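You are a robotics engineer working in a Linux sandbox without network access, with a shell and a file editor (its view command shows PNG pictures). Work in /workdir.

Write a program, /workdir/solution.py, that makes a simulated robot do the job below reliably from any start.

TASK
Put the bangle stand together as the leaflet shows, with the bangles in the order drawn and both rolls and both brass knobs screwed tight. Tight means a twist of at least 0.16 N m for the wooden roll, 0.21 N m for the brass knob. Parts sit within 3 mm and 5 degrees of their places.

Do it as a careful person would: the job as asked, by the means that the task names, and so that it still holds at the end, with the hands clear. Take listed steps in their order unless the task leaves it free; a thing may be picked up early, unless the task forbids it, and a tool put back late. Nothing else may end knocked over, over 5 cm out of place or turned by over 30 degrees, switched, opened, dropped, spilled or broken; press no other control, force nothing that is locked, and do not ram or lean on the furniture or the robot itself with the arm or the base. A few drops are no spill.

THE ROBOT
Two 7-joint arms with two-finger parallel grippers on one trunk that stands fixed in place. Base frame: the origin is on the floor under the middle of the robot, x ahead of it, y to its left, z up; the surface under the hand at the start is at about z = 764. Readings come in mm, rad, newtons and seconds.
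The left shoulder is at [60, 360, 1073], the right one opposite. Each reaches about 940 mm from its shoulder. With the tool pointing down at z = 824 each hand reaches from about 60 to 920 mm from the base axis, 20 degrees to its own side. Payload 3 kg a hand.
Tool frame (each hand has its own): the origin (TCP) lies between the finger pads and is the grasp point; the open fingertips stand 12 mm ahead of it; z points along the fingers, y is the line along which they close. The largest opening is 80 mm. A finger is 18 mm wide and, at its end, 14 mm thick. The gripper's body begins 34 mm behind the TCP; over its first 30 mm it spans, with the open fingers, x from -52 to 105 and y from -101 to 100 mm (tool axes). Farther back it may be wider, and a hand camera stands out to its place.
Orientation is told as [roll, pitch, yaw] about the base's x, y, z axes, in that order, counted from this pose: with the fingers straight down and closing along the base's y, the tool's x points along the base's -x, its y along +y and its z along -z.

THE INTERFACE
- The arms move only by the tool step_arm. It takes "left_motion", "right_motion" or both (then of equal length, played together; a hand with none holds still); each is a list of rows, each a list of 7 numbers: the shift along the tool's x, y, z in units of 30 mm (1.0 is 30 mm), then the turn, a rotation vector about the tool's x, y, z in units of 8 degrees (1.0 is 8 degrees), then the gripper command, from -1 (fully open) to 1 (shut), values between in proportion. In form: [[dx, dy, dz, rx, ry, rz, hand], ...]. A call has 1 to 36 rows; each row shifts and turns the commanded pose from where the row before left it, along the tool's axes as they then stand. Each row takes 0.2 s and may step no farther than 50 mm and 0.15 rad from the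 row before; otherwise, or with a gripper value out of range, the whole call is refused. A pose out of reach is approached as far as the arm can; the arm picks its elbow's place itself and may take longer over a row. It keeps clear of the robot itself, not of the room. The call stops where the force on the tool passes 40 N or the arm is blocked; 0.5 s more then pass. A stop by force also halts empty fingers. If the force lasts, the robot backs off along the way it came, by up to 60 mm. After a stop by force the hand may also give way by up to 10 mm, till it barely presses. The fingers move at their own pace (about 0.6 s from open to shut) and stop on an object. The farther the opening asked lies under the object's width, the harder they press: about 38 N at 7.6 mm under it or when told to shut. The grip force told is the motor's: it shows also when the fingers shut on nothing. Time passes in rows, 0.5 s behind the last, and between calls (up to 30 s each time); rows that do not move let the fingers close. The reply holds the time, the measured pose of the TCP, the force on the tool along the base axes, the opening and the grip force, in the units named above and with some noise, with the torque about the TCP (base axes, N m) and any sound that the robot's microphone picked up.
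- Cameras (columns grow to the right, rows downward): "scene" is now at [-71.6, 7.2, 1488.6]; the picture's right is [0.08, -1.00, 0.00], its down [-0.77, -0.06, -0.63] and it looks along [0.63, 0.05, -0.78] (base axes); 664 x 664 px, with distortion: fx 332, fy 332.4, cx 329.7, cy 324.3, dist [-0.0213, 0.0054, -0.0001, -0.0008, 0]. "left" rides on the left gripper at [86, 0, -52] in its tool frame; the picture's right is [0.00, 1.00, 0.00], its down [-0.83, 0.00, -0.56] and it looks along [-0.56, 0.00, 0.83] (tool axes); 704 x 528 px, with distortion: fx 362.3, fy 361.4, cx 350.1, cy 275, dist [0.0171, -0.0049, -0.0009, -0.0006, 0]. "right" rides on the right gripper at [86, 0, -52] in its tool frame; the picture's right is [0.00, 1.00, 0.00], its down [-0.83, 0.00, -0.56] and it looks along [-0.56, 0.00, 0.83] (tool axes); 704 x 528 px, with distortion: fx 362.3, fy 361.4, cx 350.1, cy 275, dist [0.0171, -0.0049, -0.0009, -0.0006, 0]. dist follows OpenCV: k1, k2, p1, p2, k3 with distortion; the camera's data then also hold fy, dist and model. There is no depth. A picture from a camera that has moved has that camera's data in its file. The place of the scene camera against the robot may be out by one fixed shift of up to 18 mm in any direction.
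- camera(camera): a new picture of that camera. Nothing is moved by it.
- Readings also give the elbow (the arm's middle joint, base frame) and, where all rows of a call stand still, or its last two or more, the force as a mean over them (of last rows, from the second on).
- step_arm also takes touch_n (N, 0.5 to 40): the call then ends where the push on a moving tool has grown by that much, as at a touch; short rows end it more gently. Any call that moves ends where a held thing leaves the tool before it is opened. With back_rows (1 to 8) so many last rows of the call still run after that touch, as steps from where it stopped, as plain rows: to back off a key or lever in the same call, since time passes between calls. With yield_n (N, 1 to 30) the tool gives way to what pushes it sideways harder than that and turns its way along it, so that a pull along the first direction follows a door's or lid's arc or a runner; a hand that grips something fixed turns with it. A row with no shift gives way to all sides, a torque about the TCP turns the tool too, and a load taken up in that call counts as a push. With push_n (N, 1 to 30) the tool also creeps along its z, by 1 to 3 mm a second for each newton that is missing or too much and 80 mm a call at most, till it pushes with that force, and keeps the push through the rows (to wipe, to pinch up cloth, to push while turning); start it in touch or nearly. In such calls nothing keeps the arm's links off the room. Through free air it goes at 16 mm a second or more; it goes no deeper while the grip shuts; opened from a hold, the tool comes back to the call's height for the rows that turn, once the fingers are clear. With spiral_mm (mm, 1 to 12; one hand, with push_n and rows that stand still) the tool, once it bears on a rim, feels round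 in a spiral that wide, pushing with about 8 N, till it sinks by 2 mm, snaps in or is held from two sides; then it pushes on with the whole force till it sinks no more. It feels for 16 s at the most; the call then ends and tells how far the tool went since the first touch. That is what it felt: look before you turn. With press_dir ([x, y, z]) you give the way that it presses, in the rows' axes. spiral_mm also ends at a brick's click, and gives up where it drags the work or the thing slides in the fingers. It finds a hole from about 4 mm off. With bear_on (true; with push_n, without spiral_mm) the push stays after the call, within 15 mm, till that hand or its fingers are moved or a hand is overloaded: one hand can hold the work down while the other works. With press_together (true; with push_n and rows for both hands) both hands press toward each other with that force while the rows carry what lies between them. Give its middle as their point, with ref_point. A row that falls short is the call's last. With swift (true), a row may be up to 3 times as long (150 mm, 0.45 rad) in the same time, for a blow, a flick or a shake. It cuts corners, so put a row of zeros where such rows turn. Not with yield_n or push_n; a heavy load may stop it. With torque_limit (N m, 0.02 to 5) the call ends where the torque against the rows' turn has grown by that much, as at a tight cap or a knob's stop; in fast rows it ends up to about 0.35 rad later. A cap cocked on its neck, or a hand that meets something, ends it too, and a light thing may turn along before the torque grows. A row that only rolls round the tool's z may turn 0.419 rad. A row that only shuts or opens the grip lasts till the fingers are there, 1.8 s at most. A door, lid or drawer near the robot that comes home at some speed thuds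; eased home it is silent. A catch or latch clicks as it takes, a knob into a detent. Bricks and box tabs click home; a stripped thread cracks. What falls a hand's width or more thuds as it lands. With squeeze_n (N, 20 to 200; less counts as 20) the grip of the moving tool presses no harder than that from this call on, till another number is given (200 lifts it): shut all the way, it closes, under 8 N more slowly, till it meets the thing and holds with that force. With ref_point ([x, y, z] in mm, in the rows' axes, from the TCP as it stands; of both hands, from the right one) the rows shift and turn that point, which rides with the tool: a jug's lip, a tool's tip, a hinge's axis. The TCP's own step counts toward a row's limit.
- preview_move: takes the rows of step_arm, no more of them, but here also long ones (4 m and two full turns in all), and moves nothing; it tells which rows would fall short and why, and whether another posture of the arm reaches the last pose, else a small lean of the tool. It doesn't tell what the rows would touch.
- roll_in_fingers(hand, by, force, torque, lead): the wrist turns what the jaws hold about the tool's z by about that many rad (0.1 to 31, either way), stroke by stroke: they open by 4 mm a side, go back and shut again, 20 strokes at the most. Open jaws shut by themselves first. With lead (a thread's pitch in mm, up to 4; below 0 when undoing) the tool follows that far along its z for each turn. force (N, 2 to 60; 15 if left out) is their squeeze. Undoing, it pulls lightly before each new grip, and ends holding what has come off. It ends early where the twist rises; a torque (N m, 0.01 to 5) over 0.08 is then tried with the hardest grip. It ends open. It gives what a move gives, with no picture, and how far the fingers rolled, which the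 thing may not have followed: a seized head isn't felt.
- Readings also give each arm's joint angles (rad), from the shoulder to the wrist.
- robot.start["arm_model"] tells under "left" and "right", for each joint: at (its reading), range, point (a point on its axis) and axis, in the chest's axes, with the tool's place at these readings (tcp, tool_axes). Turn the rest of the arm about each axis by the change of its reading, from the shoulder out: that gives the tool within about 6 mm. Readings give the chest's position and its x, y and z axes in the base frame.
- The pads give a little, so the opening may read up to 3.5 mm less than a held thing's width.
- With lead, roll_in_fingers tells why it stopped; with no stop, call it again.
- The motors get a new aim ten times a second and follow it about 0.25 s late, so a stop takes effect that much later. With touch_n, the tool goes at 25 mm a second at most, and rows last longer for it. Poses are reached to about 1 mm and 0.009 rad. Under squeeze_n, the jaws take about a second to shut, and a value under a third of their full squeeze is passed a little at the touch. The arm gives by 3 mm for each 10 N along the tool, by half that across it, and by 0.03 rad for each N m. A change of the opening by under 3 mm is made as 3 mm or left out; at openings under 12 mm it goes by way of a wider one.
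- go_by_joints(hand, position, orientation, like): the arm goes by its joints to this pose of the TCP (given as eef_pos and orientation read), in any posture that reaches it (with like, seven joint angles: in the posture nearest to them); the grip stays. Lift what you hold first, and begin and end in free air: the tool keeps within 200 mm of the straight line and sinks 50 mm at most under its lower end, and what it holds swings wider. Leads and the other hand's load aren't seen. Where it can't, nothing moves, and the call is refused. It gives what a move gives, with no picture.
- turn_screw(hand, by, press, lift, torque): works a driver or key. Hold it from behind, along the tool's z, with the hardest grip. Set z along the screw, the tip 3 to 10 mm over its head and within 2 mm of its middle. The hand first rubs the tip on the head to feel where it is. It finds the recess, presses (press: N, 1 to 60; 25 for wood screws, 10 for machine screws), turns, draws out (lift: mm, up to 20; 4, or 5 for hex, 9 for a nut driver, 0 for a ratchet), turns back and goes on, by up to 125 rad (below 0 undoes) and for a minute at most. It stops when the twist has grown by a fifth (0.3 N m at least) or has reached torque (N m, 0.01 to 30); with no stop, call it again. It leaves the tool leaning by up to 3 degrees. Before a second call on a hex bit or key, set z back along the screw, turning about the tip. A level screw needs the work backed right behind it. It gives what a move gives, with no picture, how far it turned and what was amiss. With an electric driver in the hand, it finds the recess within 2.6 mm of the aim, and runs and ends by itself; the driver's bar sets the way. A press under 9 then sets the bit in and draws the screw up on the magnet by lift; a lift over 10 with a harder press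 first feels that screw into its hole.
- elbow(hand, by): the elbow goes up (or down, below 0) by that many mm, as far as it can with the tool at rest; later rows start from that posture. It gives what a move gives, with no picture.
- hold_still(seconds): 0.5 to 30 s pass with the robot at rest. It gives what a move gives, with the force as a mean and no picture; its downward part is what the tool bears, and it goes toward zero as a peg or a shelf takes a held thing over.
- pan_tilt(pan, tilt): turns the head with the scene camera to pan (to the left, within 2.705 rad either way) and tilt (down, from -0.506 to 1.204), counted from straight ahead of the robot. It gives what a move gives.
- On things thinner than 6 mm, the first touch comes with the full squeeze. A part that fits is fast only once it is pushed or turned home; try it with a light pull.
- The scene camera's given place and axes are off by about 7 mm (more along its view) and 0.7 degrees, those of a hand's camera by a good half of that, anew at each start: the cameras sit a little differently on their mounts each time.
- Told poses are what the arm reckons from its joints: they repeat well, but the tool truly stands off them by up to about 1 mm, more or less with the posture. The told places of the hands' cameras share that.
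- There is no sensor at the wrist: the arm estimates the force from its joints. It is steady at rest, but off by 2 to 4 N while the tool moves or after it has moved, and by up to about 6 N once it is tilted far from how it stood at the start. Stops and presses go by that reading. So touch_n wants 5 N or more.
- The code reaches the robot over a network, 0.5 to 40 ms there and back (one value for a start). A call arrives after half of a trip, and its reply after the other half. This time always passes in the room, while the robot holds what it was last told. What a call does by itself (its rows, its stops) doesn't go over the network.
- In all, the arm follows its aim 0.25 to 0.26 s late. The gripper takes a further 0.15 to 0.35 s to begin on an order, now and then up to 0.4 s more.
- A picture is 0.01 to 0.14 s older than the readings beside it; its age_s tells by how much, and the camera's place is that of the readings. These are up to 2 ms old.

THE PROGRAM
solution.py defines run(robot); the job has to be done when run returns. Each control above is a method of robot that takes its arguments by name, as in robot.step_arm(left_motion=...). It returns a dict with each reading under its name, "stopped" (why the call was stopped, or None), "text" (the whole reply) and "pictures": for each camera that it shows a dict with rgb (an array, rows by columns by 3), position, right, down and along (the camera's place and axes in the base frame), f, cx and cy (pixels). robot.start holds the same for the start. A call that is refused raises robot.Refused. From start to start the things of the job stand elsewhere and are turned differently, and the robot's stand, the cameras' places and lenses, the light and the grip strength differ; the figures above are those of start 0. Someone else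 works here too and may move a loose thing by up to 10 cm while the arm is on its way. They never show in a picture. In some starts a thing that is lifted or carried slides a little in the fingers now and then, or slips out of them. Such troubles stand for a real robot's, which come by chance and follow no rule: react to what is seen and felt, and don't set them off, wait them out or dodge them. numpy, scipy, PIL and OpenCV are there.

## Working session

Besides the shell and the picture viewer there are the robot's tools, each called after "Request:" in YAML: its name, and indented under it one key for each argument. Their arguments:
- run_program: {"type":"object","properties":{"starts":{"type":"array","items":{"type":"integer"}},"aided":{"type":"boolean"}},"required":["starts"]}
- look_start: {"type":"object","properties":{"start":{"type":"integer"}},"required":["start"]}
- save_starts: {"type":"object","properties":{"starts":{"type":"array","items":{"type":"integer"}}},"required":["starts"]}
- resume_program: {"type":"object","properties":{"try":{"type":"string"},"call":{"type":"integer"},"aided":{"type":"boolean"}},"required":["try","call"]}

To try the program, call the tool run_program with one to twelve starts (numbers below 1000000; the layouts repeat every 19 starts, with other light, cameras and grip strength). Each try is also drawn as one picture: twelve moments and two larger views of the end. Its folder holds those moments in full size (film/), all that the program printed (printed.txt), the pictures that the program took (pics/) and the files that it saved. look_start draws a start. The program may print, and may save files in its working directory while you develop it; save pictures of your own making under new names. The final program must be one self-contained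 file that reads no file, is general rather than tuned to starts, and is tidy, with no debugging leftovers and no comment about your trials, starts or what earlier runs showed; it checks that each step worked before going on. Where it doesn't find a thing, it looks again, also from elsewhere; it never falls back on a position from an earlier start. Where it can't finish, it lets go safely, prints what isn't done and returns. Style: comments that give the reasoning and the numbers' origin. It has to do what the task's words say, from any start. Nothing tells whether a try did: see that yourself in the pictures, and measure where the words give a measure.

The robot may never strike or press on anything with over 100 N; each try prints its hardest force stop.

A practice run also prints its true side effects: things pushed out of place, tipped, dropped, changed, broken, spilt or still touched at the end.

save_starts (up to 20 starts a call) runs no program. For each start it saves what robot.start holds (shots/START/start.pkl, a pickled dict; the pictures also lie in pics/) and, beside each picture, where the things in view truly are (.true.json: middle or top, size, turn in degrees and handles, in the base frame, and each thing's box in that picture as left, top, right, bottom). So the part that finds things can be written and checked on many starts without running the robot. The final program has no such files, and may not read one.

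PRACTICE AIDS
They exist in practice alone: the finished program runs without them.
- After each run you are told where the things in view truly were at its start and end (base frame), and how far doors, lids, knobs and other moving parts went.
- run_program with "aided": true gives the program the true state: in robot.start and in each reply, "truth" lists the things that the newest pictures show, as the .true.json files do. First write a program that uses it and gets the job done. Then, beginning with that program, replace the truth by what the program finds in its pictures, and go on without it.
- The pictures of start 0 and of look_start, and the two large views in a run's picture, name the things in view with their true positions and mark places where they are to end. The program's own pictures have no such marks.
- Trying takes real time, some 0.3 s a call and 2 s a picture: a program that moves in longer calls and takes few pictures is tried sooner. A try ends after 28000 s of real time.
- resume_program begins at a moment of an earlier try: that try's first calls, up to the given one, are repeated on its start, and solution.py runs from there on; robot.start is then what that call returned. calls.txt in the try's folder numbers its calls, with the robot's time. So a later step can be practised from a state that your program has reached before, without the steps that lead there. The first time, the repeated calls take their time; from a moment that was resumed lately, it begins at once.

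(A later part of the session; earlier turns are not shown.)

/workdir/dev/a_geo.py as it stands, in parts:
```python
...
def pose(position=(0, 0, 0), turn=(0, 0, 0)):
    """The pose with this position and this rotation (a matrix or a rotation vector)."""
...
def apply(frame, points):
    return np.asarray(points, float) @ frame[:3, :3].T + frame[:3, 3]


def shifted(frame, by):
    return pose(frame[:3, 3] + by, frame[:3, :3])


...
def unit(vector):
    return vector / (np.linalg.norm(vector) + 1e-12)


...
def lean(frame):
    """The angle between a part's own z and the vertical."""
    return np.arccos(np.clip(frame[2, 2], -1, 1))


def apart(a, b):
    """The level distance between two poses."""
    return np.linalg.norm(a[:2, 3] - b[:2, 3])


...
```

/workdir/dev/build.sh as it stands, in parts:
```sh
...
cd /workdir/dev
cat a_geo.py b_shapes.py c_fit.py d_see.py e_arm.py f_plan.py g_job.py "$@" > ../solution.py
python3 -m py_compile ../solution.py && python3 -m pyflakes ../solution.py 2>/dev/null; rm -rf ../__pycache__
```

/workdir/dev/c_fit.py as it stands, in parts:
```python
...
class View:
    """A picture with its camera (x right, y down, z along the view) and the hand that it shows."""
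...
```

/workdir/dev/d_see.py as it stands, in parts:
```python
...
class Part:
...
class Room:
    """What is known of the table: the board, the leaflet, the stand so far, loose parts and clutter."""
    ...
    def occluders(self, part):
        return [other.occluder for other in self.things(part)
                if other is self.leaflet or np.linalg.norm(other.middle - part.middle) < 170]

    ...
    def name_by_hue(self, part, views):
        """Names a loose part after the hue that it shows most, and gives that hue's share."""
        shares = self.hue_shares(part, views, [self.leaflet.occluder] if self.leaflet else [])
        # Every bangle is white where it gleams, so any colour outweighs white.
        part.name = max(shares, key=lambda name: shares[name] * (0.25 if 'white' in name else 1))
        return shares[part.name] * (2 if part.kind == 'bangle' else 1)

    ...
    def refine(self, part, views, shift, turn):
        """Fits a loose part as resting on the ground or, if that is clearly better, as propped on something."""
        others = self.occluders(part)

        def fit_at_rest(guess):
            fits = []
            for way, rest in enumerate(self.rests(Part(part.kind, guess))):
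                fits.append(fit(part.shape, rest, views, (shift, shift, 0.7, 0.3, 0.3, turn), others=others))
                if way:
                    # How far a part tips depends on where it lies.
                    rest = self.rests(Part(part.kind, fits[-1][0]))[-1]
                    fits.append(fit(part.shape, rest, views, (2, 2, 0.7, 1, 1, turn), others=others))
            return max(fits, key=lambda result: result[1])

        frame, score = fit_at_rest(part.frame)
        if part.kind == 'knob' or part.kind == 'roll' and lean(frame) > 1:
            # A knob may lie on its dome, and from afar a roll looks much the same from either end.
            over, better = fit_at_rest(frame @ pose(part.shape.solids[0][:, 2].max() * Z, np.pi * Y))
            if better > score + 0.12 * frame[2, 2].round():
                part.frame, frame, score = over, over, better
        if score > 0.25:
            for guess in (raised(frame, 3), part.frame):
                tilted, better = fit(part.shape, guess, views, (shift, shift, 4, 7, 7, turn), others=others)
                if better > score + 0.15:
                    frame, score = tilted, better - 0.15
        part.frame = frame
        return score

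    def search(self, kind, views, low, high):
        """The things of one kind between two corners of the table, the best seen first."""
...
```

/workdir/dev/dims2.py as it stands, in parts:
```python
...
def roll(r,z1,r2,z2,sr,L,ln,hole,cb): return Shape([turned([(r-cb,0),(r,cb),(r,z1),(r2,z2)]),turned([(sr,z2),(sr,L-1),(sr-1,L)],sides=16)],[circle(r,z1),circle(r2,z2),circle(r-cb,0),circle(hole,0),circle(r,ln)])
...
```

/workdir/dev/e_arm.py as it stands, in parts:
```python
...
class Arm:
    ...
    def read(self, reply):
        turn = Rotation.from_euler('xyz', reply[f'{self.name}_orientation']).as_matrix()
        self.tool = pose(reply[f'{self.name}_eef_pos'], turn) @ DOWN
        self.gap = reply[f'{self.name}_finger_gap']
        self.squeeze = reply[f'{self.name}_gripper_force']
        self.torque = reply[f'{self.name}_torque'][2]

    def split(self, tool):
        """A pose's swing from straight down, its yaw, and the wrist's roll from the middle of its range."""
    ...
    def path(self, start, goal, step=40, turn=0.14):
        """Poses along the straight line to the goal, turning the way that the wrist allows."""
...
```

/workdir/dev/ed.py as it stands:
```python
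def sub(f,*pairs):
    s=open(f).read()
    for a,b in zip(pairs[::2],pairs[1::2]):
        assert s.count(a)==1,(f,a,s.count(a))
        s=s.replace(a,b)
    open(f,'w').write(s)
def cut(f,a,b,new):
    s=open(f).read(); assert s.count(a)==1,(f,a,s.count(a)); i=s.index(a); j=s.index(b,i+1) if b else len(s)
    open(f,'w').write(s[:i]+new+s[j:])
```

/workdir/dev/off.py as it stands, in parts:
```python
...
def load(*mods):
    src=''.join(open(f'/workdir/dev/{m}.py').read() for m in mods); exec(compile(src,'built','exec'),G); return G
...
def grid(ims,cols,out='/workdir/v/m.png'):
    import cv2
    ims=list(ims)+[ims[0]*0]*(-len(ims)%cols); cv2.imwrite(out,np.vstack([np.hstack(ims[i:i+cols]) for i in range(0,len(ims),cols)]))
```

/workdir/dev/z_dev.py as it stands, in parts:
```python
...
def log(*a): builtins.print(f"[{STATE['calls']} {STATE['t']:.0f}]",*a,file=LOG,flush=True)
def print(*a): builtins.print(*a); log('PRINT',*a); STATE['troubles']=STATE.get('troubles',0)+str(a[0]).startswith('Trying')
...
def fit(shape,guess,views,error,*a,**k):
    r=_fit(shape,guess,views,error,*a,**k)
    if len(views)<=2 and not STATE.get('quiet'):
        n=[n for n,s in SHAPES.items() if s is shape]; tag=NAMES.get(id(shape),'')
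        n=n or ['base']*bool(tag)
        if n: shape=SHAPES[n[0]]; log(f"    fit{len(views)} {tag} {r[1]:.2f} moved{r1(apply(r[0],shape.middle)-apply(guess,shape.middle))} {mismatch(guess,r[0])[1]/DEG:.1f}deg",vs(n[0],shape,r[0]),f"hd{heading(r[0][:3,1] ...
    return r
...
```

```bash
cd /workdir/runs; sh() { awk -v a=$2 -v b=$3 '{n=substr($1,2)+0} n>=a && n<=b' $1/log.txt | sed -e 's/ q \[[^]]*\]//' | cut -c1-210; }; n=$(grep -m1 "in the way" 024_start244/log.txt | sed -e 's/^\[\([0-9]*\).*/\1/'); sh 024_start244 $((n-22)) $((n+10)); echo; n=$(grep -m1 "in the way" 024_start245/log.txt | sed -e 's/^\[\([0-9]*\).*/\1/'); sh 024_start245 $((n-16)) $((n+1))
```

```text
[181 258]  move roll [691.0, -177.0, 793.0] upright r[703.9, -185.1, 793.4] sw[16.0, 26.0] roll2.00 (53, 42)
[182 261]    . r 2 1s  [548.1, 28.9, 910.4] F [2.1, 0.4, 1.6] Tz 0.05 g 53.3 0.0  
[183 264]    . r 11 3s  [704.0, -184.8, 910.8] F [-0.7, 1.3, 1.6] Tz 0.13 g 53.3 0.1  
[184 265]    . r 1 1s  [704.5, -184.4, 875.3] F [0.0, 1.4, 1.6] Tz 0.29 g 53.3 0.0  
[185 265]    . r 1 1s  [703.9, -185.4, 873.1] F [0.3, 1.7, 1.7] Tz 0.32 g 53.3 0.1  
[186 266]    . r 1 1s  [703.7, -184.9, 872.7] F [-0.4, 1.7, 1.5] Tz 0.34 g 53.3 0.0  
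[187 266]   look 23 r[703.7, -184.9, 872.7] sw[16.0, 26.0] roll2.00
[187 266]     fit1  0.19 moved[-4.8, -5.4, 0.1] 5.2deg roll@[696.2, -188.7, 794.1] lean90.0 err[3.2, 2.3, 0.1] tilt90 yaw-122.0 
[187 266]     fit1  0.50 moved[-5.1, 1.2, -0.4] 6.0deg roll@[670.4, -177.3, 793.6] lean89.9 err[-22.6, 13.7, -0.4] tilt90 yaw-122.0 
[187 266]     fit1  0.51 moved[-0.1, 0.0, -3.0] 0.5deg roll@[670.4, -177.3, 793.6] lean89.9 err[-22.6, 13.7, -0.4] tilt90 yaw-122.0 
[187 266]     fit1  0.51 moved[-0.1, 0.1, -0.1] 0.6deg roll@[670.3, -177.3, 793.6] lean89.9 err[-22.7, 13.7, -0.4] tilt90 yaw-122.0 
[187 266]  direct roll [680.0, -183.0, 794.0] None
[189 266]  move roll [680.0, -183.0, 794.0] upright r[667.5, -175.5, 793.6] sw[-24.0, -38.0] roll0.78 (53, 42)
[190 273]    . r 12 4s  [667.6, -175.1, 872.3] F [1.1, 0.9, 1.8] Tz -0.13 g 53.3 0.0  
[191 278]    . r 21 6s {'touch_n': 8} [667.2, -175.3, 792.3] F [1.9, 0.9, 2.8] Tz -0.17 g 53.3 0.1  
[192 279]    . r 1 3s  [667.3, -175.4, 792.3] F [0.6, 1.1, 2.6] Tz -0.18 g 42.1 41.7  
[193 280]    . r 2 2s  [667.2, -175.3, 827.3] F [-0.3, 0.9, 0.6] Tz -0.23 g 42.1 42.0  
[194 280]    . r 1 2s  [667.4, -174.9, 827.6] F [0.8, 0.7, 1.1] Tz -0.27 g 42.1 41.5  
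[195 280]   look 24 r[667.4, -174.9, 827.6] sw[-24.0, -38.0] roll0.78
[195 280]     fit1  0.54 moved[0.8, -0.7, 1.7] 0.6deg roll@[671.2, -177.4, 829.3] lean89.6 err[-21.8, 13.6, 0.3] tilt90 yaw-121.0 
[195 280]   held True tcp [1.8, -0.1, 49.0] tilt44.6
[197 282]    . r 1 2s  [667.5, -175.2, 838.1] F [1.2, -0.1, 0.7] Tz -0.19 g 42.1 42.1  
[198 286]    . r 16 8s  [715.9, -164.5, 851.3] F [1.9, 2.0, 1.2] Tz 0.33 g 42.1 42.1  
[199 287]    . r 1 2s  [716.0, -164.5, 851.1] F [3.0, 2.1, 1.6] Tz 0.41 g 42.1 41.4  
[200 287]   look 25 r[716.0, -164.5, 851.1] sw[45.0, -0.0] roll1.38
[200 287]     fit1  0.58 moved[-0.0, 0.2, -0.1] 0.2deg roll@[715.8, -166.0, 846.5] lean0.3 err[-0.2, -0.0, 26.5] tilt180 yaw-122.0 
[200 287]   held True tcp [1.6, -0.1, 49.1] tilt44.4
[201 288]    . r 1 2s  [716.0, -164.5, 851.2] F [3.0, 2.1, 1.5] Tz 0.39 g 42.1 41.6  
[202 289]    . r 9 3s {'touch_n': 8} [716.2, -164.3, 848.4] F [1.8, 2.3, 3.8] Tz 0.34 g 42.1 41.7 stopped in row 3 (right hand): the force on the tool changed by as much as was asked; the commanded pose now lie
[203 290]    . r 1 1s  [715.5, -164.5, 861.5] F [1.1, 2.4, 1.8] Tz 0.26 g 42.1 42.1  
[203 290] PRINT Trying again, as something is in the way of the roll.
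[204 290]    . r 1 1s  [715.7, -164.7, 861.7] F [0.5, 1.8, 2.2] Tz 0.2 g 42.1 41.9  
[205 290]   look 26 r[715.7, -164.7, 861.7] sw[44.0, -0.0] roll1.38
[205 290]     fit1  0.59 moved[-0.0, -0.1, 0.1] 0.1deg roll@[715.5, -166.4, 857.2] lean0.4 err[-0.5, 0.6, 26.2] tilt179 yaw-121.0 
[205 290]   held True tcp [1.7, -0.2, 49.0] tilt44.3
[207 292]    . r 1 2s  [715.9, -164.5, 852.1] F [0.4, 1.9, 0.9] Tz 0.2 g 42.1 41.9  
[208 293]    . r 1 2s  [715.8, -164.6, 852.1] F [0.4, 1.9, 0.6] Tz 0.21 g 42.1 42.1  
[209 293]   look 27 r[715.8, -164.6, 852.1] sw[44.0, -0.0] roll1.38
[209 293]     fit1  0.60 moved[-0.0, -0.1, 0.0] 0.2deg roll@[715.6, -166.4, 847.6] lean0.4 err[-0.4, 0.6, 26.6] tilt179 yaw-121.0 
[209 293]   held True tcp [1.8, -0.2, 49.0] tilt44.1
[210 294]    . r 1 1s  [715.8, -164.6, 852.2] F [0.5, 1.9, 0.6] Tz 0.2 g 42.1 41.9  
[211 295]    . r 9 3s {'touch_n': 8} [716.1, -164.5, 848.3] F [2.0, 1.7, 3.6] Tz 0.32 g 42.1 42.6 stopped in row 3 (right hand): the force on the tool changed by as much as was asked; the commanded pose now lie
[212 296]    . r 1 2s  [715.6, -165.3, 861.6] F [1.3, 1.8, 1.7] Tz 0.39 g 42.1 42.6  
[212 296] PRINT Trying again, as something is in the way of the roll.
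[213 296]    . r 1 2s  [715.6, -165.1, 861.8] F [1.1, 1.4, 1.7] Tz 0.38 g 42.1 41.6  

[191 286]  move roll [783.0, -282.0, 793.0] upright r[770.5, -297.6, 793.2] sw[6.0, -30.0] roll-0.63 (80, 42)
[192 290]    . r 1 2s  [789.4, -270.0, 872.5] F [0.0, -0.4, 0.2] Tz 0.02 g 79.9 0.0  
[193 291]    . r 5 2s  [770.7, -298.1, 872.7] F [-1.2, -0.2, 0.5] Tz 0.1 g 79.9 0.1  
[194 296]    . r 21 6s {'touch_n': 8} [771.6, -297.1, 792.2] F [-1.1, 1.1, 0.9] Tz -0.04 g 79.9 0.1  
[195 297]    . r 1 4s  [771.5, -297.5, 792.1] F [-1.0, 0.8, 1.0] Tz -0.03 g 41.9 33.1  
[196 298]    . r 2 3s  [771.8, -297.6, 827.3] F [-1.5, -0.7, 0.4] Tz 0.04 g 41.9 32.9  
[197 299]    . r 1 1s  [771.8, -297.4, 827.2] F [-1.4, -0.7, 0.4] Tz 0.03 g 41.9 32.9  
[198 299]   look 25 r[771.8, -297.4, 827.2] sw[6.0, -30.0] roll-0.63
[198 299]     fit1  0.56 moved[2.6, 0.3, 1.3] 1.5deg roll@[777.8, -296.4, 828.5] lean91.4 err[-26.2, -5.4, -0.5] tilt90 yaw-79.0 
[198 299]   held True tcp [-1.2, 0.0, 50.6] tilt61.3
[200 301]    . r 1 2s  [771.6, -297.7, 838.5] F [-1.3, -1.6, -0.4] Tz 0.1 g 41.9 33.0  
[201 305]    . r 19 10s  [755.8, -213.3, 852.6] F [-0.5, -0.2, -1.4] Tz 0.03 g 41.9 32.6  
[202 306]    . r 1 2s  [755.9, -213.7, 852.4] F [-0.4, -0.2, -1.5] Tz 0.03 g 41.9 33.4  
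[203 306]   look 26 r[755.9, -213.7, 852.4] sw[61.0, 0.0] roll-1.29
[203 306]     fit1  0.58 moved[-0.1, 0.3, -0.8] 0.4deg roll@[755.7, -214.6, 845.5] lean0.4 err[-1.3, -0.6, 25.5] tilt178 yaw-151.0 
[203 306]   held True tcp [-0.9, 0.1, 51.4] tilt61.0
[204 307]    . r 1 2s  [756.1, -213.7, 853.4] F [-0.3, 0.0, -1.2] Tz 0.03 g 41.9 32.6  
[205 308]    . r 9 4s {'touch_n': 8} [756.2, -213.6, 849.6] F [0.5, 0.4, -2.2] Tz 0.12 g 41.7 33.2 stopped in row 4 (right hand): the force on the tool changed by as much as was asked; the commanded pose now li
[206 309]    . r 1 2s  [755.3, -212.7, 864.0] F [-0.5, 0.0, -1.2] Tz -0.22 g 41.7 32.8  
[206 309] PRINT Trying again, as something is in the way of the roll.
[207 310]    . r 1 2s  [755.5, -213.2, 864.2] F [-0.4, -0.3, -1.0] Tz -0.18 g 41.7 32.7  
```

```bash
cd /workdir/runs; sh() { awk -v a=$2 -v b=$3 '{n=substr($1,2)+0} n>=a && n<=b' $1/log.txt | sed -e 's/ q \[[^]]*\]//' | cut -c1-210; }; sh 024_start245 176 191 | grep -v '   \. '; grep SURVEY 024_start24[45]/log.txt | grep -o 'roll[^|]*'; sh 024_start244 176 181| grep -v '   \. '; grep -h 'fit1 .* roll@.*tilt90' 024_start244/log.txt | head -12 | cut -c1-170; cd ../dev; cat > /tmp/p.py <<'E'
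import sys; sys.path.insert(0,'/workdir/dev')
from off import *
import cv2
ims=[]
for d,n in (('024_start244',23),('024_start245',24),('024_start244',24),('024_start245',25)):
    e=pickle.load(open(f'/workdir/runs/{d}/v{n:03}.pkl','rb')); ims.append(np.ascontiguousarray(e['pic']['rgb'][:,:,::-1]))
grid(ims,2)
E
python3 /tmp/p.py
```

```text
[179 268]   look 23 l[651.3, -24.5, 864.4] sw[0.0, -0.0] roll2.16
[179 268]     fit1 base 0.78 moved[1.0, 0.3, 0.3] 0.4deg base@[649.9, -81.4, 789.3] lean0.0 err[0.9, 0.6, 0.3] tilt0 yaw-93.0 hd-2.9
[179 268]     fit1 base 0.76 moved[6.7, -1.0, 0.6] 5.4deg base@[649.6, -82.2, 789.6] lean0.1 err[0.6, -0.2, 0.6] tilt0 yaw-93.0 hd-3.1
[179 268]     fit1  0.52 moved[-0.9, -0.8, 0.3] 0.2deg roll@[651.9, -24.2, 838.0] lean0.2 err[-0.1, -0.2, 0.0] tilt0 yaw-143.0 
[179 268]  ONSTAND roll [-0.8, -0.9, 0.3] lean0.1 screwed25.22
[179 268] PRINT The left roll took twists of 0.45 0.48 N m.
[179 268] DONE base@[649.9, -81.4, 789.3] lean0.0 err[0.9, 0.6, 0.3] tilt0 yaw-93.0 | roll@[652.8, -23.4, 837.8] lean0.0 err[0.8, 0.6, -0.2] tilt0 yaw-143.0
[179 268] STEP roll right real 770
[179 268]  direct roll [786.0, -270.0, 794.0] None
[179 268]  move roll [786.0, -270.0, 794.0] upright None None
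[183 280]    elbow left [329.2, 480.1, 1080.3] [-117.0, 314.1, 1343.1] [-0.3, -0.8, -0.1, 2.8, -0.1, 1.2, -0.3] None , -0.037, 1.211, -0.379]|right_elbow: [-111.1, -299.0, 1345.1]|chest position: [0.1, -0.0, 10
[185 280]  move roll [786.0, -270.0, 794.0] lying r[789.0, -269.4, 793.8] sw[0.0, -0.0] roll-0.74 (53, 42)
[189 286]   look 24 r[789.4, -270.0, 872.5] sw[0.0, -0.0] roll-0.74
[189 286]     fit1  0.23 moved[-0.6, -7.5, -0.1] 3.7deg roll@[796.8, -275.4, 793.9] lean90.1 err[-2.2, 2.6, -0.1] tilt90 yaw-79.0 
[189 286]     fit1  0.46 moved[-3.0, -2.9, -0.8] 3.0deg roll@[771.5, -283.7, 793.2] lean90.1 err[-27.5, -5.7, -0.8] tilt90 yaw-79.0 
[189 286]     fit1  0.46 moved[0.5, -0.0, -3.7] 1.6deg roll@[772.0, -283.7, 792.5] lean90.6 err[-27.0, -5.7, -1.5] tilt90 yaw-79.0 
[189 286]     fit1  0.46 moved[0.4, -0.0, -0.6] 1.6deg roll@[771.9, -283.7, 792.6] lean90.6 err[-27.1, -5.7, -1.4] tilt90 yaw-79.0 
[189 286]     fit1  0.70 moved[-0.8, 0.5, -0.6] 0.3deg knob@[754.8, -330.7, 783.1] lean0.0 err[-0.2, -0.7, 0.1] tilt0 yaw-90.0 
[189 286]     fit1  0.32 moved[-2.8, 4.4, -0.1] 0.1deg knob@[752.1, -326.3, 783.5] lean180.0 err[-2.9, 3.7, 0.5] tilt0 yaw-90.0 
[189 286]     fit1  0.73 moved[0.5, -0.5, -4.3] 2.3deg knob@[755.3, -331.2, 781.8] lean2.3 err[0.3, -1.2, -1.2] tilt0 yaw-90.0 
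[189 286]     fit1  0.73 moved[-0.2, -0.1, -1.9] 2.3deg knob@[755.4, -331.3, 781.5] lean2.3 err[0.4, -1.3, -1.5] tilt0 yaw-90.0 
[189 286]  direct roll [783.0, -282.0, 793.0] None
[191 286]  move roll [783.0, -282.0, 793.0] upright r[770.5, -297.6, 793.2] sw[6.0, -30.0] roll-0.63 (80, 42)
roll [691.0, -177.0, 793.0] L90 
roll [717.0, 101.0, 794.0] L90
roll [786.0, -270.0, 794.0] L90 
roll [754.0, 46.0, 792.0] L90
[179 258]   look 22 r[547.7, 29.8, 864.0] sw[-0.0, -0.0] roll2.13
[179 258]     fit1 base 0.60 moved[-1.1, 1.1, -0.7] 0.8deg base@[542.4, -28.9, 788.3] lean0.1 err[-0.6, 0.1, -0.7] tilt0 yaw-94.0 hd-3.8
[179 258]     fit1 base 0.54 moved[2.5, -0.2, -1.4] 4.5deg base@[539.9, -29.4, 787.6] lean0.0 err[-3.1, -0.4, -1.4] tilt0 yaw-94.0 hd-4.5
[179 258]     fit1  0.68 moved[1.0, 0.3, 0.0] 0.1deg roll@[547.3, 29.2, 837.0] lean0.2 err[0.3, 0.2, -1.0] tilt0 yaw-153.0 
[179 258]  ONSTAND roll [1.0, 0.4, 0.1] lean0.1 screwed25.36
[179 258] PRINT The left roll took twists of 0.32 0.42 N m.
[179 258] DONE base@[542.4, -28.9, 788.3] lean0.1 err[-0.6, 0.1, -0.7] tilt0 yaw-94.0 | roll@[546.3, 28.9, 836.9] lean0.1 err[-0.7, -0.1, -1.1] tilt0 yaw-153.0
[179 258] STEP roll right real 769
[179 258]  direct roll [691.0, -177.0, 793.0] None
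[181 258]  move roll [691.0, -177.0, 793.0] upright r[703.9, -185.1, 793.4] sw[16.0, 26.0] roll2.00 (53, 42)
[28 71]     fit1  0.61 moved[-0.6, 0.7, -0.7] 0.2deg roll@[718.7, 90.3, 793.3] lean90.1 err[-0.3, 0.3, -0.7] tilt90 yaw-79.0 
[28 71]     fit1  0.52 moved[-0.7, 3.7, -0.5] 0.1deg roll@[713.6, 116.5, 793.5] lean89.9 err[-5.4, 26.5, -0.5] tilt90 yaw-79.0 
[28 71]     fit1  0.62 moved[-0.0, 0.1, -3.0] 0.9deg roll@[718.7, 90.3, 793.3] lean90.2 err[-0.3, 0.3, -0.7] tilt90 yaw-79.0 
[28 71]     fit1  0.62 moved[-0.6, 0.8, -0.3] 0.5deg roll@[718.7, 90.3, 793.3] lean90.2 err[-0.3, 0.3, -0.7] tilt90 yaw-79.0 
[36 82]     fit1  0.68 moved[-0.2, 0.1, 0.2] 0.5deg roll@[718.0, 90.0, 828.2] lean90.1 err[0.0, 0.0, -0.8] tilt90 yaw15.0 
[187 266]     fit1  0.19 moved[-4.8, -5.4, 0.1] 5.2deg roll@[696.2, -188.7, 794.1] lean90.0 err[3.2, 2.3, 0.1] tilt90 yaw-122.0 
[187 266]     fit1  0.50 moved[-5.1, 1.2, -0.4] 6.0deg roll@[670.4, -177.3, 793.6] lean89.9 err[-22.6, 13.7, -0.4] tilt90 yaw-122.0 
[187 266]     fit1  0.51 moved[-0.1, 0.0, -3.0] 0.5deg roll@[670.4, -177.3, 793.6] lean89.9 err[-22.6, 13.7, -0.4] tilt90 yaw-122.0 
[187 266]     fit1  0.51 moved[-0.1, 0.1, -0.1] 0.6deg roll@[670.3, -177.3, 793.6] lean89.9 err[-22.7, 13.7, -0.4] tilt90 yaw-122.0 
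[195 280]     fit1  0.54 moved[0.8, -0.7, 1.7] 0.6deg roll@[671.2, -177.4, 829.3] lean89.6 err[-21.8, 13.6, 0.3] tilt90 yaw-121.0 
```

View /workdir/v/m.png

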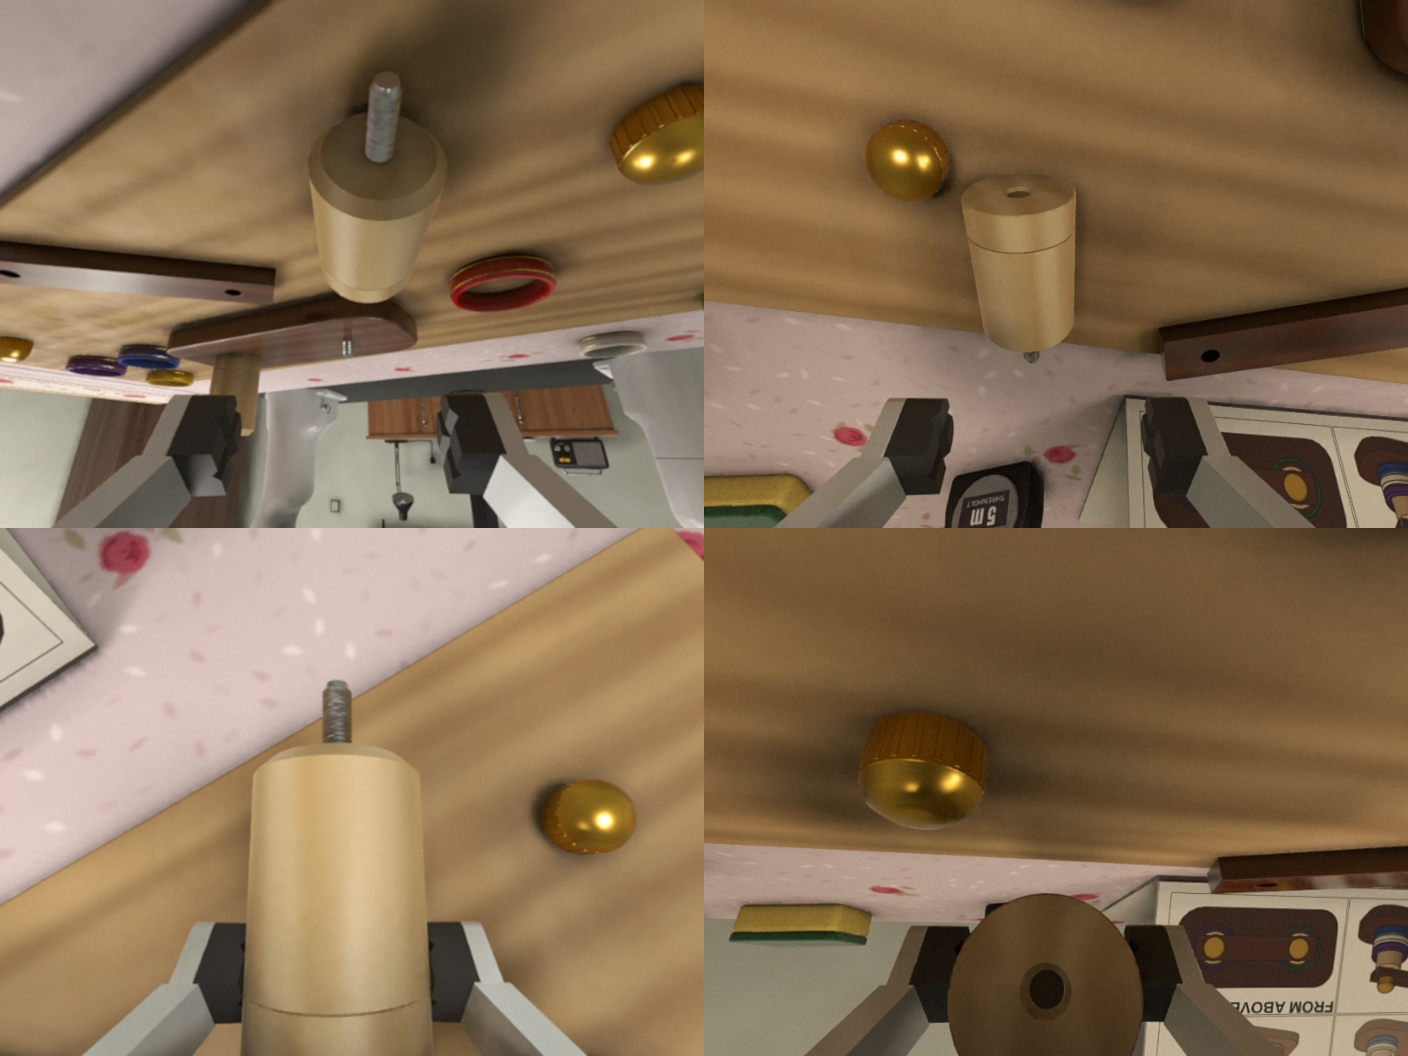

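```bash
cd /workdir/dev && export OMP_NUM_THREADS=1 OPENBLAS_NUM_THREADS=1 && cat b_shapes.py | sed -n 1,80p; sed -n '/^def edges_seen/,/^def likely/p' c_fit.py
```

```text
# ---------------------------------------------------------------- the kit and the hand
# All sizes were measured in close pictures. A part's frame lies in the middle of its underside,
# z up as it sits in the finished stand, y along the base or the bar.

TABLE_Z = 764
BOARD_HALF, BOARD_HEIGHT = (170, 380), 9
BASE_HALF, BASE_CORNER, BASE_HEIGHT = (52, 110), 26, 20
BASE_STUD, STUD_Y, STUD_RADIUS, TIP_RADIUS = 12, 58, 4.1, 3.1
ROLL_RADIUS, ROLL_BODY, ROLL_LENGTH = 21, 66, 89
BANGLE_RADIUS, BANGLE_HEIGHT = 30, 14
BAR_HALF, BAR_HEIGHT = (16, 82), 12
KNOB_RADIUS, KNOB_BAND, KNOB_HEIGHT = 14, 11.3, 21
LEAFLET_SLANT = pose(Z, 27 * DEG * Y)


def stud(z0, z1, y=0):
    return turned([(STUD_RADIUS, z0), (STUD_RADIUS, z1 - 2), (TIP_RADIUS, z1)], y=y, sides=16)


SHAPES = {
    # The board's short edges count three times, as its grain looks much like the long ones.
    'board': Shape([np.vstack([outline(*BOARD_HALF, z) for z in (0, BOARD_HEIGHT)])],
                   [outline(*BOARD_HALF, BOARD_HEIGHT)[i:i + 2] for i in (0, 2, 0, 2)]),
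    'base': Shape([np.vstack([outline(BASE_HALF[0] - cut, BASE_HALF[1] - cut, z, BASE_CORNER - cut)
                              for cut, z in [(1, 0), (0, 1), (0, BASE_HEIGHT - 2.7), (2.7, BASE_HEIGHT)]])]
                  + [stud(BASE_HEIGHT, BASE_HEIGHT + BASE_STUD, y) for y in (STUD_Y, -STUD_Y)],
                  [circle(TIP_RADIUS, BASE_HEIGHT + BASE_STUD, y=y) for y in (STUD_Y, -STUD_Y)]),
    'roll': Shape([turned([(ROLL_RADIUS, 0), (ROLL_RADIUS, ROLL_BODY - 4), (17, ROLL_BODY)]),
                   stud(ROLL_BODY, ROLL_LENGTH)],
                  [circle(ROLL_RADIUS, z) for z in (0, 14, ROLL_BODY - 4)]
                  + [circle(5, 0), circle(17, ROLL_BODY), circle(TIP_RADIUS, ROLL_LENGTH)]),
    'bangle': Shape([turned([(28.4, 0), (29.3, 0.9), (29.3, BANGLE_HEIGHT - 0.9), (28.4, BANGLE_HEIGHT)])],
                    [circle(26.6, z) for z in (0.4, BANGLE_HEIGHT - 0.4)], bore=(26.6, BANGLE_HEIGHT - 0.4)),
    'bar': Shape([np.vstack([outline(*BAR_HALF, z) for z in (0, BAR_HEIGHT)])],
                 [outline(*BAR_HALF, BAR_HEIGHT)] + [circle(5.2, BAR_HEIGHT, y=y) for y in (STUD_Y, -STUD_Y)]),
    'knob': Shape([turned([(KNOB_RADIUS, 0)] + [(KNOB_RADIUS * np.cos(a), KNOB_BAND + 10 * np.sin(a))
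                                                 for a in np.linspace(0, 1.5, 9)], sides=32)],
                  [circle(KNOB_RADIUS, KNOB_BAND), circle(KNOB_RADIUS, 0), circle(4.5, 0)]),
    # The leaflet (A3) leans back by 27 degrees; its lines are the frames of its lower pictures.
    'leaflet': Shape([apply(LEAFLET_SLANT, box((0, 2), (-210, 210), (3, 297)))],
                     [apply(LEAFLET_SLANT, line) for line in
                      [[(0, y, 10), (0, y, 187)] for y in (-200, -67, 67, 200)]
                      + [[(0, -200, z), (0, 200, z)] for z in (10, 99, 187)]]),
}


@functools.lru_cache
def stand_shape(kinds):
    """Some of base, rolls (the left one first) and bar, on their seats, as one thing."""
    seats = {'base': [(0, 0, 0)], 'roll': [(0, y, BASE_HEIGHT) for y in (STUD_Y, -STUD_Y)],
             'bar': [(0, 0, BASE_HEIGHT + ROLL_BODY)]}
    placed = [(SHAPES[kind], seats[kind].pop(0)) for kind in kinds]
    return Shape([solid + seat for shape, seat in placed for solid in shape.solids],
                 [line + seat for shape, seat in placed for line in shape.lines])


def mirrored(pieces, gap):
    """Both fingers' pieces, given for one finger with y counted from the face of its pad."""
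    return [(piece + gap / 2 * Y) * [1, side, 1] for piece in pieces for side in (1, -1)]


FINGER = [box((-9, 9), (0, 14), (-8, 12)),
          np.vstack([box((-9, 9), (6, 16), (-8,)), box((-11, 11), (10, 27), (-37,))])]

# The fingers' sharp edges as the hand's camera sees them, from which its true place is found.
FINGER_EDGES = [np.array(line, float) for line in (
    [(9, 0, 10.3), (9, 14.45, 10.3), (9, 14.45, -5)], [(9, 9.35, 10.3), (9, 9.35, -5)],
    [(9, 8.2, -5), (-8, 8.2, -5), (-8, 1, -5)], [(9, 16.45, -6), (9, 26.7, -21)])]
CAMERA_MOUNT = pose([86.4, 0, -52.4], -34.25 * DEG * Y) @ pose(turn=90 * DEG * Z)


@functools.lru_cache
def hand_boxes(gap):
    """The corners of boxes round the fingers and, with 3 mm to spare, the body, cable box, camera and wrist."""
    fingers = [box((-9, 9), (0, 14.5), (-8, 12)), box((-10, 10), (2, 21), (-15, -8)), box((-11, 11), (6, 27), (-34, -15))]
    return np.array(mirrored(fingers, gap) + [
        box((-24, 24), (-104, 104), (-108, -31)), box((-55, -21), (-28, 28), (-108, -44)),
        box((21, 111), (-27, 27), (-93, -51)), box((-53, 53), (-53, 53), (-270, -108))])
def edges_seen(shape, frame, view, others):
    """Points about 5 pixels apart on the edges that the view should show, and their directions."""
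    eye = apply(inverse(frame), view.camera[:3, 3])
    points, directions = shape.edges(eye, 5 * np.linalg.norm(eye - shape.middle) / view.lens['f'])
    points, directions = apply(frame, points), directions @ frame[:3, :3].T
    shown = view.open_to(points, others)
    return points[shown], directions[shown]


def edge_evidence(points, directions, view, pivot, reach):
    """Searches the picture across each edge point, up to the reach (pixels) to either side.

    Gives the offsets and strengths (0 to 1) of the steps found there, and how far each point
    goes across its edge for a small shift and turn of the thing about the pivot.
    """
    pixels = view.project(points)
    flow = view.project(points[:, None] + 0.01 * np.eye(3)) - pixels[:, None]
    tangent = np.einsum('nk,nkj->nj', directions, flow)
    tangent /= np.linalg.norm(tangent, axis=1, keepdims=True) + 1e-12
    normal = tangent[:, ::-1] * [1, -1]
    by_shift = np.einsum('nkj,nj->nk', flow, normal) / 0.01
    slope = np.c_[by_shift, np.cross(points - pivot, by_shift)]

    offsets = np.arange(-reach - 2, reach + 3.)
    line = pixels[:, None] + offsets[:, None] * normal[:, None]
    tones = [sample(view.tone, line + side * tangent[:, None]) for side in (-2, -1, 0, 1, 2)]
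    profile = np.mean(tones, 0)
    step = np.linalg.norm(profile[:, 2:] - profile[:, :-2], axis=2) / 2
    lengthwise = np.linalg.norm(tones[0] + tones[1] - tones[3] - tones[4], axis=2)[:, 2:-2] / 6
    before, here, after = step[:, :-2], step[:, 1:-1], step[:, 2:]
    peak = (here > before) & (here >= after)
    # A step of 3 % a pixel is twice the pictures' grain; an edge that runs aslant is another edge.
    strength = peak * here ** 2 / (here ** 2 + 0.03 ** 2 + 6 * lengthwise ** 2)
    # On a logarithmic scale a blurred edge seems shifted to its dark side; adding the brightness undoes that.
    logs = np.log(step + 1e-4)
    bend = np.maximum(2 * logs[:, 1:-1] - logs[:, :-2] - logs[:, 2:], 0.15)
    between = peak * (logs[:, 2:] - logs[:, :-2] + profile[:, 3:-1, 0] - profile[:, 1:-3, 0]) / (2 * bend)
    best = np.argsort(-strength, axis=1)[:, :max(4, reach)]
    return np.take_along_axis(offsets[2:-2] + between, best, 1), np.take_along_axis(strength, best, 1), slope


def best_change(offsets, strengths, slope, home, blur, tries):
    """The change of the pose that lays most edge points on steps of the picture.

    The slope is per unit of the expected error, and home is the change back to the expected pose.
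    """
    def agreement(changes, width):
        miss = offsets - (changes @ slope.T)[..., None]
        return strengths * np.exp(-0.5 * (miss / width) ** 2)

    def merit(changes, width):
        return agreement(changes, width).max(2).mean(1) - 0.008 * ((changes - home) ** 2).sum(1)

    changes = np.zeros((1, 6))
    if tries:
        drawn = np.vstack([changes, home + np.random.default_rng(0).normal(size=(tries, 6))])
        changes = drawn[np.argsort(-merit(np.float32(drawn), blur))[:12]]
    for width in np.geomspace(blur, 0.8, 10):
        weights = agreement(changes, width)
        weights /= weights.sum(2, keepdims=True) + 0.15
        # Neighbouring points err alike, so about eight of them count as one measurement.
        normal = np.einsum('cn,ni,nj->cij', weights.sum(2), slope, slope) / (8 * width ** 2) + np.eye(6)
        pull = (weights * offsets).sum(2) @ slope / (8 * width ** 2) + home
        changes = np.linalg.solve(normal, pull[..., None])[..., 0]
    best = changes[np.argmax(merit(changes, 1.0))]
    return best, agreement(best[None], 1.0).max(2)[0]


def fit(shape, guess, views, error, axes=None, others=(), fingers=True):
    """Fits a shape's pose to the views. Gives the pose and the share of its edges that were found.

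    The error is that expected of the guess: three shifts and three turns (degrees) along the axes.
    """
    axes = np.eye(3) if axes is None else axes[:3, :3]
    scale = np.kron(np.eye(2), axes) * (np.array(error) * [1, 1, 1, DEG, DEG, DEG])
    frame, total, score = guess, np.zeros(6), 0
    pivot = apply(guess, shape.middle)
    for tries in (1500, 300, 0):
        reach = 4
        seen = [(view, *edges_seen(shape, frame, view, [*others, *view.riding * fingers]))
                for view in views]
        seen = [each for each in seen if len(each[1]) > 8]
        if sum(len(points) for _, points, _ in seen) < 20:
            return frame, 0
        middle = apply(frame, shape.middle)
        if tries:
            spread = max(np.linalg.norm(edge_evidence(p[::4], d[::4], view, middle, 1)[2] @ scale, axis=1).mean()
                         for view, p, d in seen)
            reach = int(np.clip(2.5 * spread * (1 if tries > 1000 else 0.3), 5, 45))
        found = [edge_evidence(points, directions, view, middle, reach) for view, points, directions in seen]
        offsets, strengths, slope = [np.float32(np.vstack(each)) for each in zip(*found)]
        thin = slice(None, None, 1 + len(slope) // 150 if tries else 1)
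        change, agreed = best_change(offsets[thin], strengths[thin], (slope @ scale)[thin], -total,
                                     max(1.2, reach / 8), tries)
        total = total + change
        step = scale @ total
        frame = pose(pivot + step[:3], step[3:]) @ pose(-pivot) @ guess
        score = agreed.mean()
    return frame, score


def likely_poses(shape, stances, views, low, high, count):
```

```bash
cd /workdir/dev && export OMP_NUM_THREADS=1 OPENBLAS_NUM_THREADS=1 && python3 - <<'E'
from ed import *
sub('d_see.py','''        if part.kind == 'knob' or part.kind == 'roll' and lean(frame) > 1:
            # A knob may lie on its dome, and from afar a roll looks much the same from either end.
            over, better = fit_at_rest(frame @ pose(part.shape.solids[0][:, 2].max() * Z, np.pi * Y))
            if better > score + 0.12 * frame[2, 2].round():
                part.frame, frame, score = over, over, better
''','''        # A knob may lie on its dome, and a lying roll looks much the same from either end. The end
        # that is tried second starts from a better place, so if it wins, the first is tried again.
        for _ in range(3 if part.kind == 'knob' or part.kind == 'roll' and lean(frame) > 1 else 0):
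            over, better = fit_at_rest(frame @ pose(part.shape.solids[0][:, 2].max() * Z, np.pi * Y))
            if better < score + 0.12 * frame[2, 2].round():
                break
            part.frame, frame, score = over, over, better
''')
E
cat > /tmp/insp.py <<'E'
import sys,re; sys.path.insert(0,'/workdir/dev')
from off import *
g=load('a_geo','b_shapes','c_fit','d_see'); globals().update({k:v for k,v in g.items() if not k.startswith('__')})
def inspect(r,part,view):
    name,before=part.name,part.frame
    for shift in (4,11):
        part.frame=before
        sc=r.refine(part,[view],shift,5)
        if sc>0.45 and r.name_by_hue(part,[view])>0.25: return sc
    return 0
for D in sorted(glob.glob('/workdir/runs/01[789]_*')+glob.glob('/workdir/runs/02[34]_*'))[int(sys.argv[1])::2]:
    L=open(D+'/log.txt').read().split('\n')
    for i,l in enumerate(L[:-1]):
        m=re.search(r'  look (\d+) ',l)
        if m and re.search(r'fit1 .* roll@.*tilt90',L[i+1]):
            e=pickle.load(open(f'{D}/v{int(m[1]):03}.pkl','rb'))
            if e['held']: continue
            v=View(e['hand'],e['pic'],e['camera'],e['tool'],e['gap'])
            r=Room(); r.board_hue=e['hue']; r.board,r.leaflet,r.base=[Part(x,e[x]) for x in('board','leaflet','base')]
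            for ll in('built','loose'):
                for kk,nm,f in e[ll]: p=Part(kk,f); p.name=nm; getattr(r,ll).append(p)
            p=min((p for p in r.loose if p.kind=='roll'),key=lambda p:apart(p.frame,v.tool)); f0=p.frame
            err=lambda: min(np.linalg.norm(apply(p.frame,p.shape.middle)-t['centre']) for t in e['truth'] if t['name'].endswith('roll'))
            sc=inspect(r,p,v); out=[f'{sc:.2f}/{err():.0f}']; f1=p.frame
            if sc:
                other=fit(p.shape,f1@pose(66*Z,np.pi*Y),[v],(4,4,.7,.3,.3,5),others=r.occluders(p))[1]; out.append(f'flip{other:.2f}')
                side=unit(np.cross(Z,f1[:3,2]))
                for d,fl in ((10,0),(-10,1),(-15,0),(15,0),(22,0),(-30,0)):
                    p.frame=shifted(f1@pose(66*Z,np.pi*Y) if fl else f1,d*side); sc=inspect(r,p,v); out.append(f'{sc:.2f}/{err():.0f}' if sc else '-')
            print(D[-3:],m[1],*out,flush=True)
E
(timeout 570 python3 /tmp/insp.py 0 >/tmp/a.txt & timeout 570 python3 /tmp/insp.py 1 > /tmp/b.txt; wait); sort /tmp/a.txt /tmp/b.txt
```

```text
210 10 0.66/1 flip0.48 0.66/1 0.66/1 0.66/1 0.66/1 0.66/1 -
210 24 0.65/0 flip0.39 0.65/0 0.65/0 0.65/0 0.65/0 0.65/0 -
210 5 0.68/1 flip0.42 0.68/1 0.68/1 0.68/1 0.68/1 0.68/1 -
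211 26 0.67/1 flip0.60 0.67/1 0.67/1 0.68/1 0.67/1 0.67/1 -
211 5 0.69/1 flip0.42 0.70/1 0.69/1 0.70/1 0.70/1 - -
212 10 0.71/1 flip0.46 0.71/1 0.71/1 0.71/1 0.71/1 0.71/1 -
212 5 0.00/86
213 5 0.64/1 flip0.62 0.65/1 0.65/1 0.61/27 0.64/1 - -
214 19 0.58/1 flip0.40 0.58/1 0.58/1 0.58/1 0.58/1 0.58/1 -
214 22 0.58/1 flip0.39 0.58/1 0.58/1 0.58/1 0.58/1 - -
214 5 0.65/1 flip0.40 0.65/1 0.65/1 0.65/1 0.65/1 - -
217 11 0.60/1 flip0.53 0.60/1 0.60/1 0.60/1 0.60/1 - -
217 25 0.69/1 flip0.43 0.69/1 0.69/1 0.70/1 0.69/1 0.69/1 0.69/1
217 28 0.62/1 flip0.56 0.62/1 0.62/1 0.62/1 0.61/1 0.62/1 -
217 5 0.77/1 flip0.50 0.77/1 0.77/1 0.78/1 0.77/1 - -
218 22 0.69/2 flip0.42 0.69/2 0.69/2 0.69/2 0.68/2 0.68/2 -
218 25 0.69/1 flip0.39 0.68/1 0.69/1 0.69/1 0.69/1 - -
218 5 0.62/2 flip0.42 0.62/2 0.62/2 0.62/2 0.62/2 0.57/2 0.62/2
218 8 0.71/1 flip0.42 0.71/1 0.71/1 0.71/1 0.71/1 0.71/1 -
219 11 0.67/1 flip0.61 0.67/1 0.67/1 0.67/1 0.67/1 0.47/27 -
219 26 0.59/1 flip0.57 0.59/1 0.59/1 0.59/1 0.59/1 - -
219 5 0.66/1 flip0.62 0.65/1 0.66/1 0.66/1 0.62/28 - -
219 8 0.66/1 flip0.61 0.65/1 0.65/1 0.65/1 0.65/1 - -
220 22 0.62/1 flip0.57 0.63/1 0.63/1 0.62/1 0.62/1 - -
220 5 0.70/1 flip0.51 0.70/1 0.69/1 0.70/1 0.69/1 0.70/1 -
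220 8 0.78/1 flip0.53 0.78/1 0.78/1 0.78/1 0.78/1 0.78/1 -
222 21 0.64/1 flip0.45 0.64/1 0.65/1 0.65/1 0.64/1 - -
222 5 0.72/1 flip0.42 0.72/1 0.72/1 0.72/1 0.72/1 - -
224 19 0.66/1 flip0.55 0.67/1 0.66/1 0.66/1 0.66/1 - -
224 25 0.73/1 flip0.47 0.73/1 0.73/1 0.73/1 0.73/1 0.69/1 -
224 5 0.67/1 flip0.63 0.67/1 0.67/1 0.67/1 0.67/1 0.67/1 -
227 16 0.60/1 flip0.53 0.60/1 0.60/1 - - - -
227 17 0.65/1 flip0.41 0.64/1 0.65/1 0.65/1 0.65/1 0.64/1 -
227 18 0.62/1 flip0.56 0.61/1 0.61/1 0.61/1 0.62/1 - -
227 23 0.61/1 flip0.56 0.60/1 0.61/1 0.61/1 0.60/1 - -
228 10 0.65/0 flip0.63 0.66/1 0.66/0 0.65/0 0.65/0 - -
228 24 0.67/1 flip0.46 0.68/1 0.67/1 0.67/1 0.67/1 0.68/1 -
228 25 0.72/2 flip0.47 0.72/2 0.73/2 0.72/2 0.72/2 0.72/2 -
228 5 0.00/59
234 22 0.59/1 flip0.44 0.59/1 0.60/1 0.60/1 0.60/1 - -
234 25 0.57/1 flip0.38 0.58/1 0.57/1 0.57/1 0.57/1 0.57/1 -
234 5 0.62/1 flip0.43 0.63/1 0.63/1 0.63/1 0.63/1 - -
234 8 0.74/1 flip0.51 0.74/1 0.74/1 0.73/1 0.74/1 0.74/1 -
235 23 0.66/1 flip0.46 0.66/1 0.66/1 0.65/1 0.65/1 - -
235 26 0.73/1 flip0.53 0.74/1 0.74/1 0.74/1 0.74/1 - -
235 5 0.65/1 flip0.43 0.65/1 0.66/1 0.66/1 0.66/1 - -
235 8 0.76/1 flip0.52 0.76/1 0.75/1 0.76/1 0.76/1 0.76/1 -
239 22 0.63/1 flip0.58 0.61/1 0.63/1 0.62/1 0.63/1 - -
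239 5 0.69/1 flip0.51 0.58/2 0.69/1 0.51/27 0.69/1 0.55/2 -
239 8 0.74/1 flip0.45 0.74/1 0.73/1 0.59/1 0.73/1 0.74/1 -
240 26 0.61/1 flip0.59 0.61/1 0.61/1 0.59/27 0.61/1 0.62/1 -
240 5 0.68/1 flip0.50 0.69/1 0.68/1 0.70/1 0.69/1 0.69/1 -
240 8 0.77/1 flip0.53 0.77/1 0.77/1 0.77/1 0.76/1 0.75/1 -
242 11 0.69/1 flip0.44 0.69/1 0.69/1 0.69/1 0.69/1 - -
242 27 0.63/1 flip0.56 0.63/1 0.63/1 0.63/1 0.63/1 0.63/1 -
242 5 0.57/1 flip0.50 0.56/1 0.57/1 0.57/1 0.50/27 - -
244 23 0.60/1 flip0.51 0.60/1 0.59/1 0.59/1 0.59/1 - 0.51/26
244 5 0.61/1 flip0.53 0.61/1 0.61/1 0.61/1 0.61/1 0.61/1 -
245 24 0.65/1 flip0.46 0.64/1 0.65/1 0.65/1 0.65/1 - -
245 5 0.63/1 flip0.42 0.61/1 0.63/1 0.63/1 0.63/1 - -
245 8 0.69/0 flip0.49 0.69/0 0.69/0 0.69/0 0.69/0 0.69/0 -
```

```bash
cd /workdir/dev; for d in ../runs/01[789]_* ../runs/02[34]_*; do grep -A1 '  look ' $d/log.txt | grep 'fit1 .* roll@.*tilt90' | awk '{gsub(/.*err\[|\].*/,""); split($0,a,", "); printf "%d ", sqrt(a[1]^2+a[2]^2)}'; done; echo; cat > /tmp/p.py <<'E'
import sys; sys.path.insert(0,'/workdir/dev')
from off import *
import cv2
ims=[]
for d,n in (('017_start213',5),('018_start219',26),('023_start228',10),('024_start240',26),('018_start219',5),('019_start224',5)):
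    e=pickle.load(open(f'/workdir/runs/{d}/v{n:03}.pkl','rb')); ims.append(np.ascontiguousarray(e['pic']['rgb'][40:440,150:550,::-1]))
grid(ims,3)
E
python3 /tmp/p.py
```

```text
0 0 0 0 0 0 0 0 0 89 0 0 0 0 0 1 1 24 1 0 0 1 0 0 0 0 0 0 0 0 0 0 1 0 0 0 0 0 0 1 1 1 0 0 1 0 0 0 0 0 0 0 0 0 4 0 0 1 0 0 0 0 0 0 5 26 0 0 0 59 0 0 0 1 1 0 0 0 1 0 12 1 1 0 0 0 1 0 0 1 10 0 0 0 1 0 0 0 0 0 0 0 0 0 0 11 0 0 0 0 0 0 0 0 0 3 25 0 1 0 0 3 26 
```

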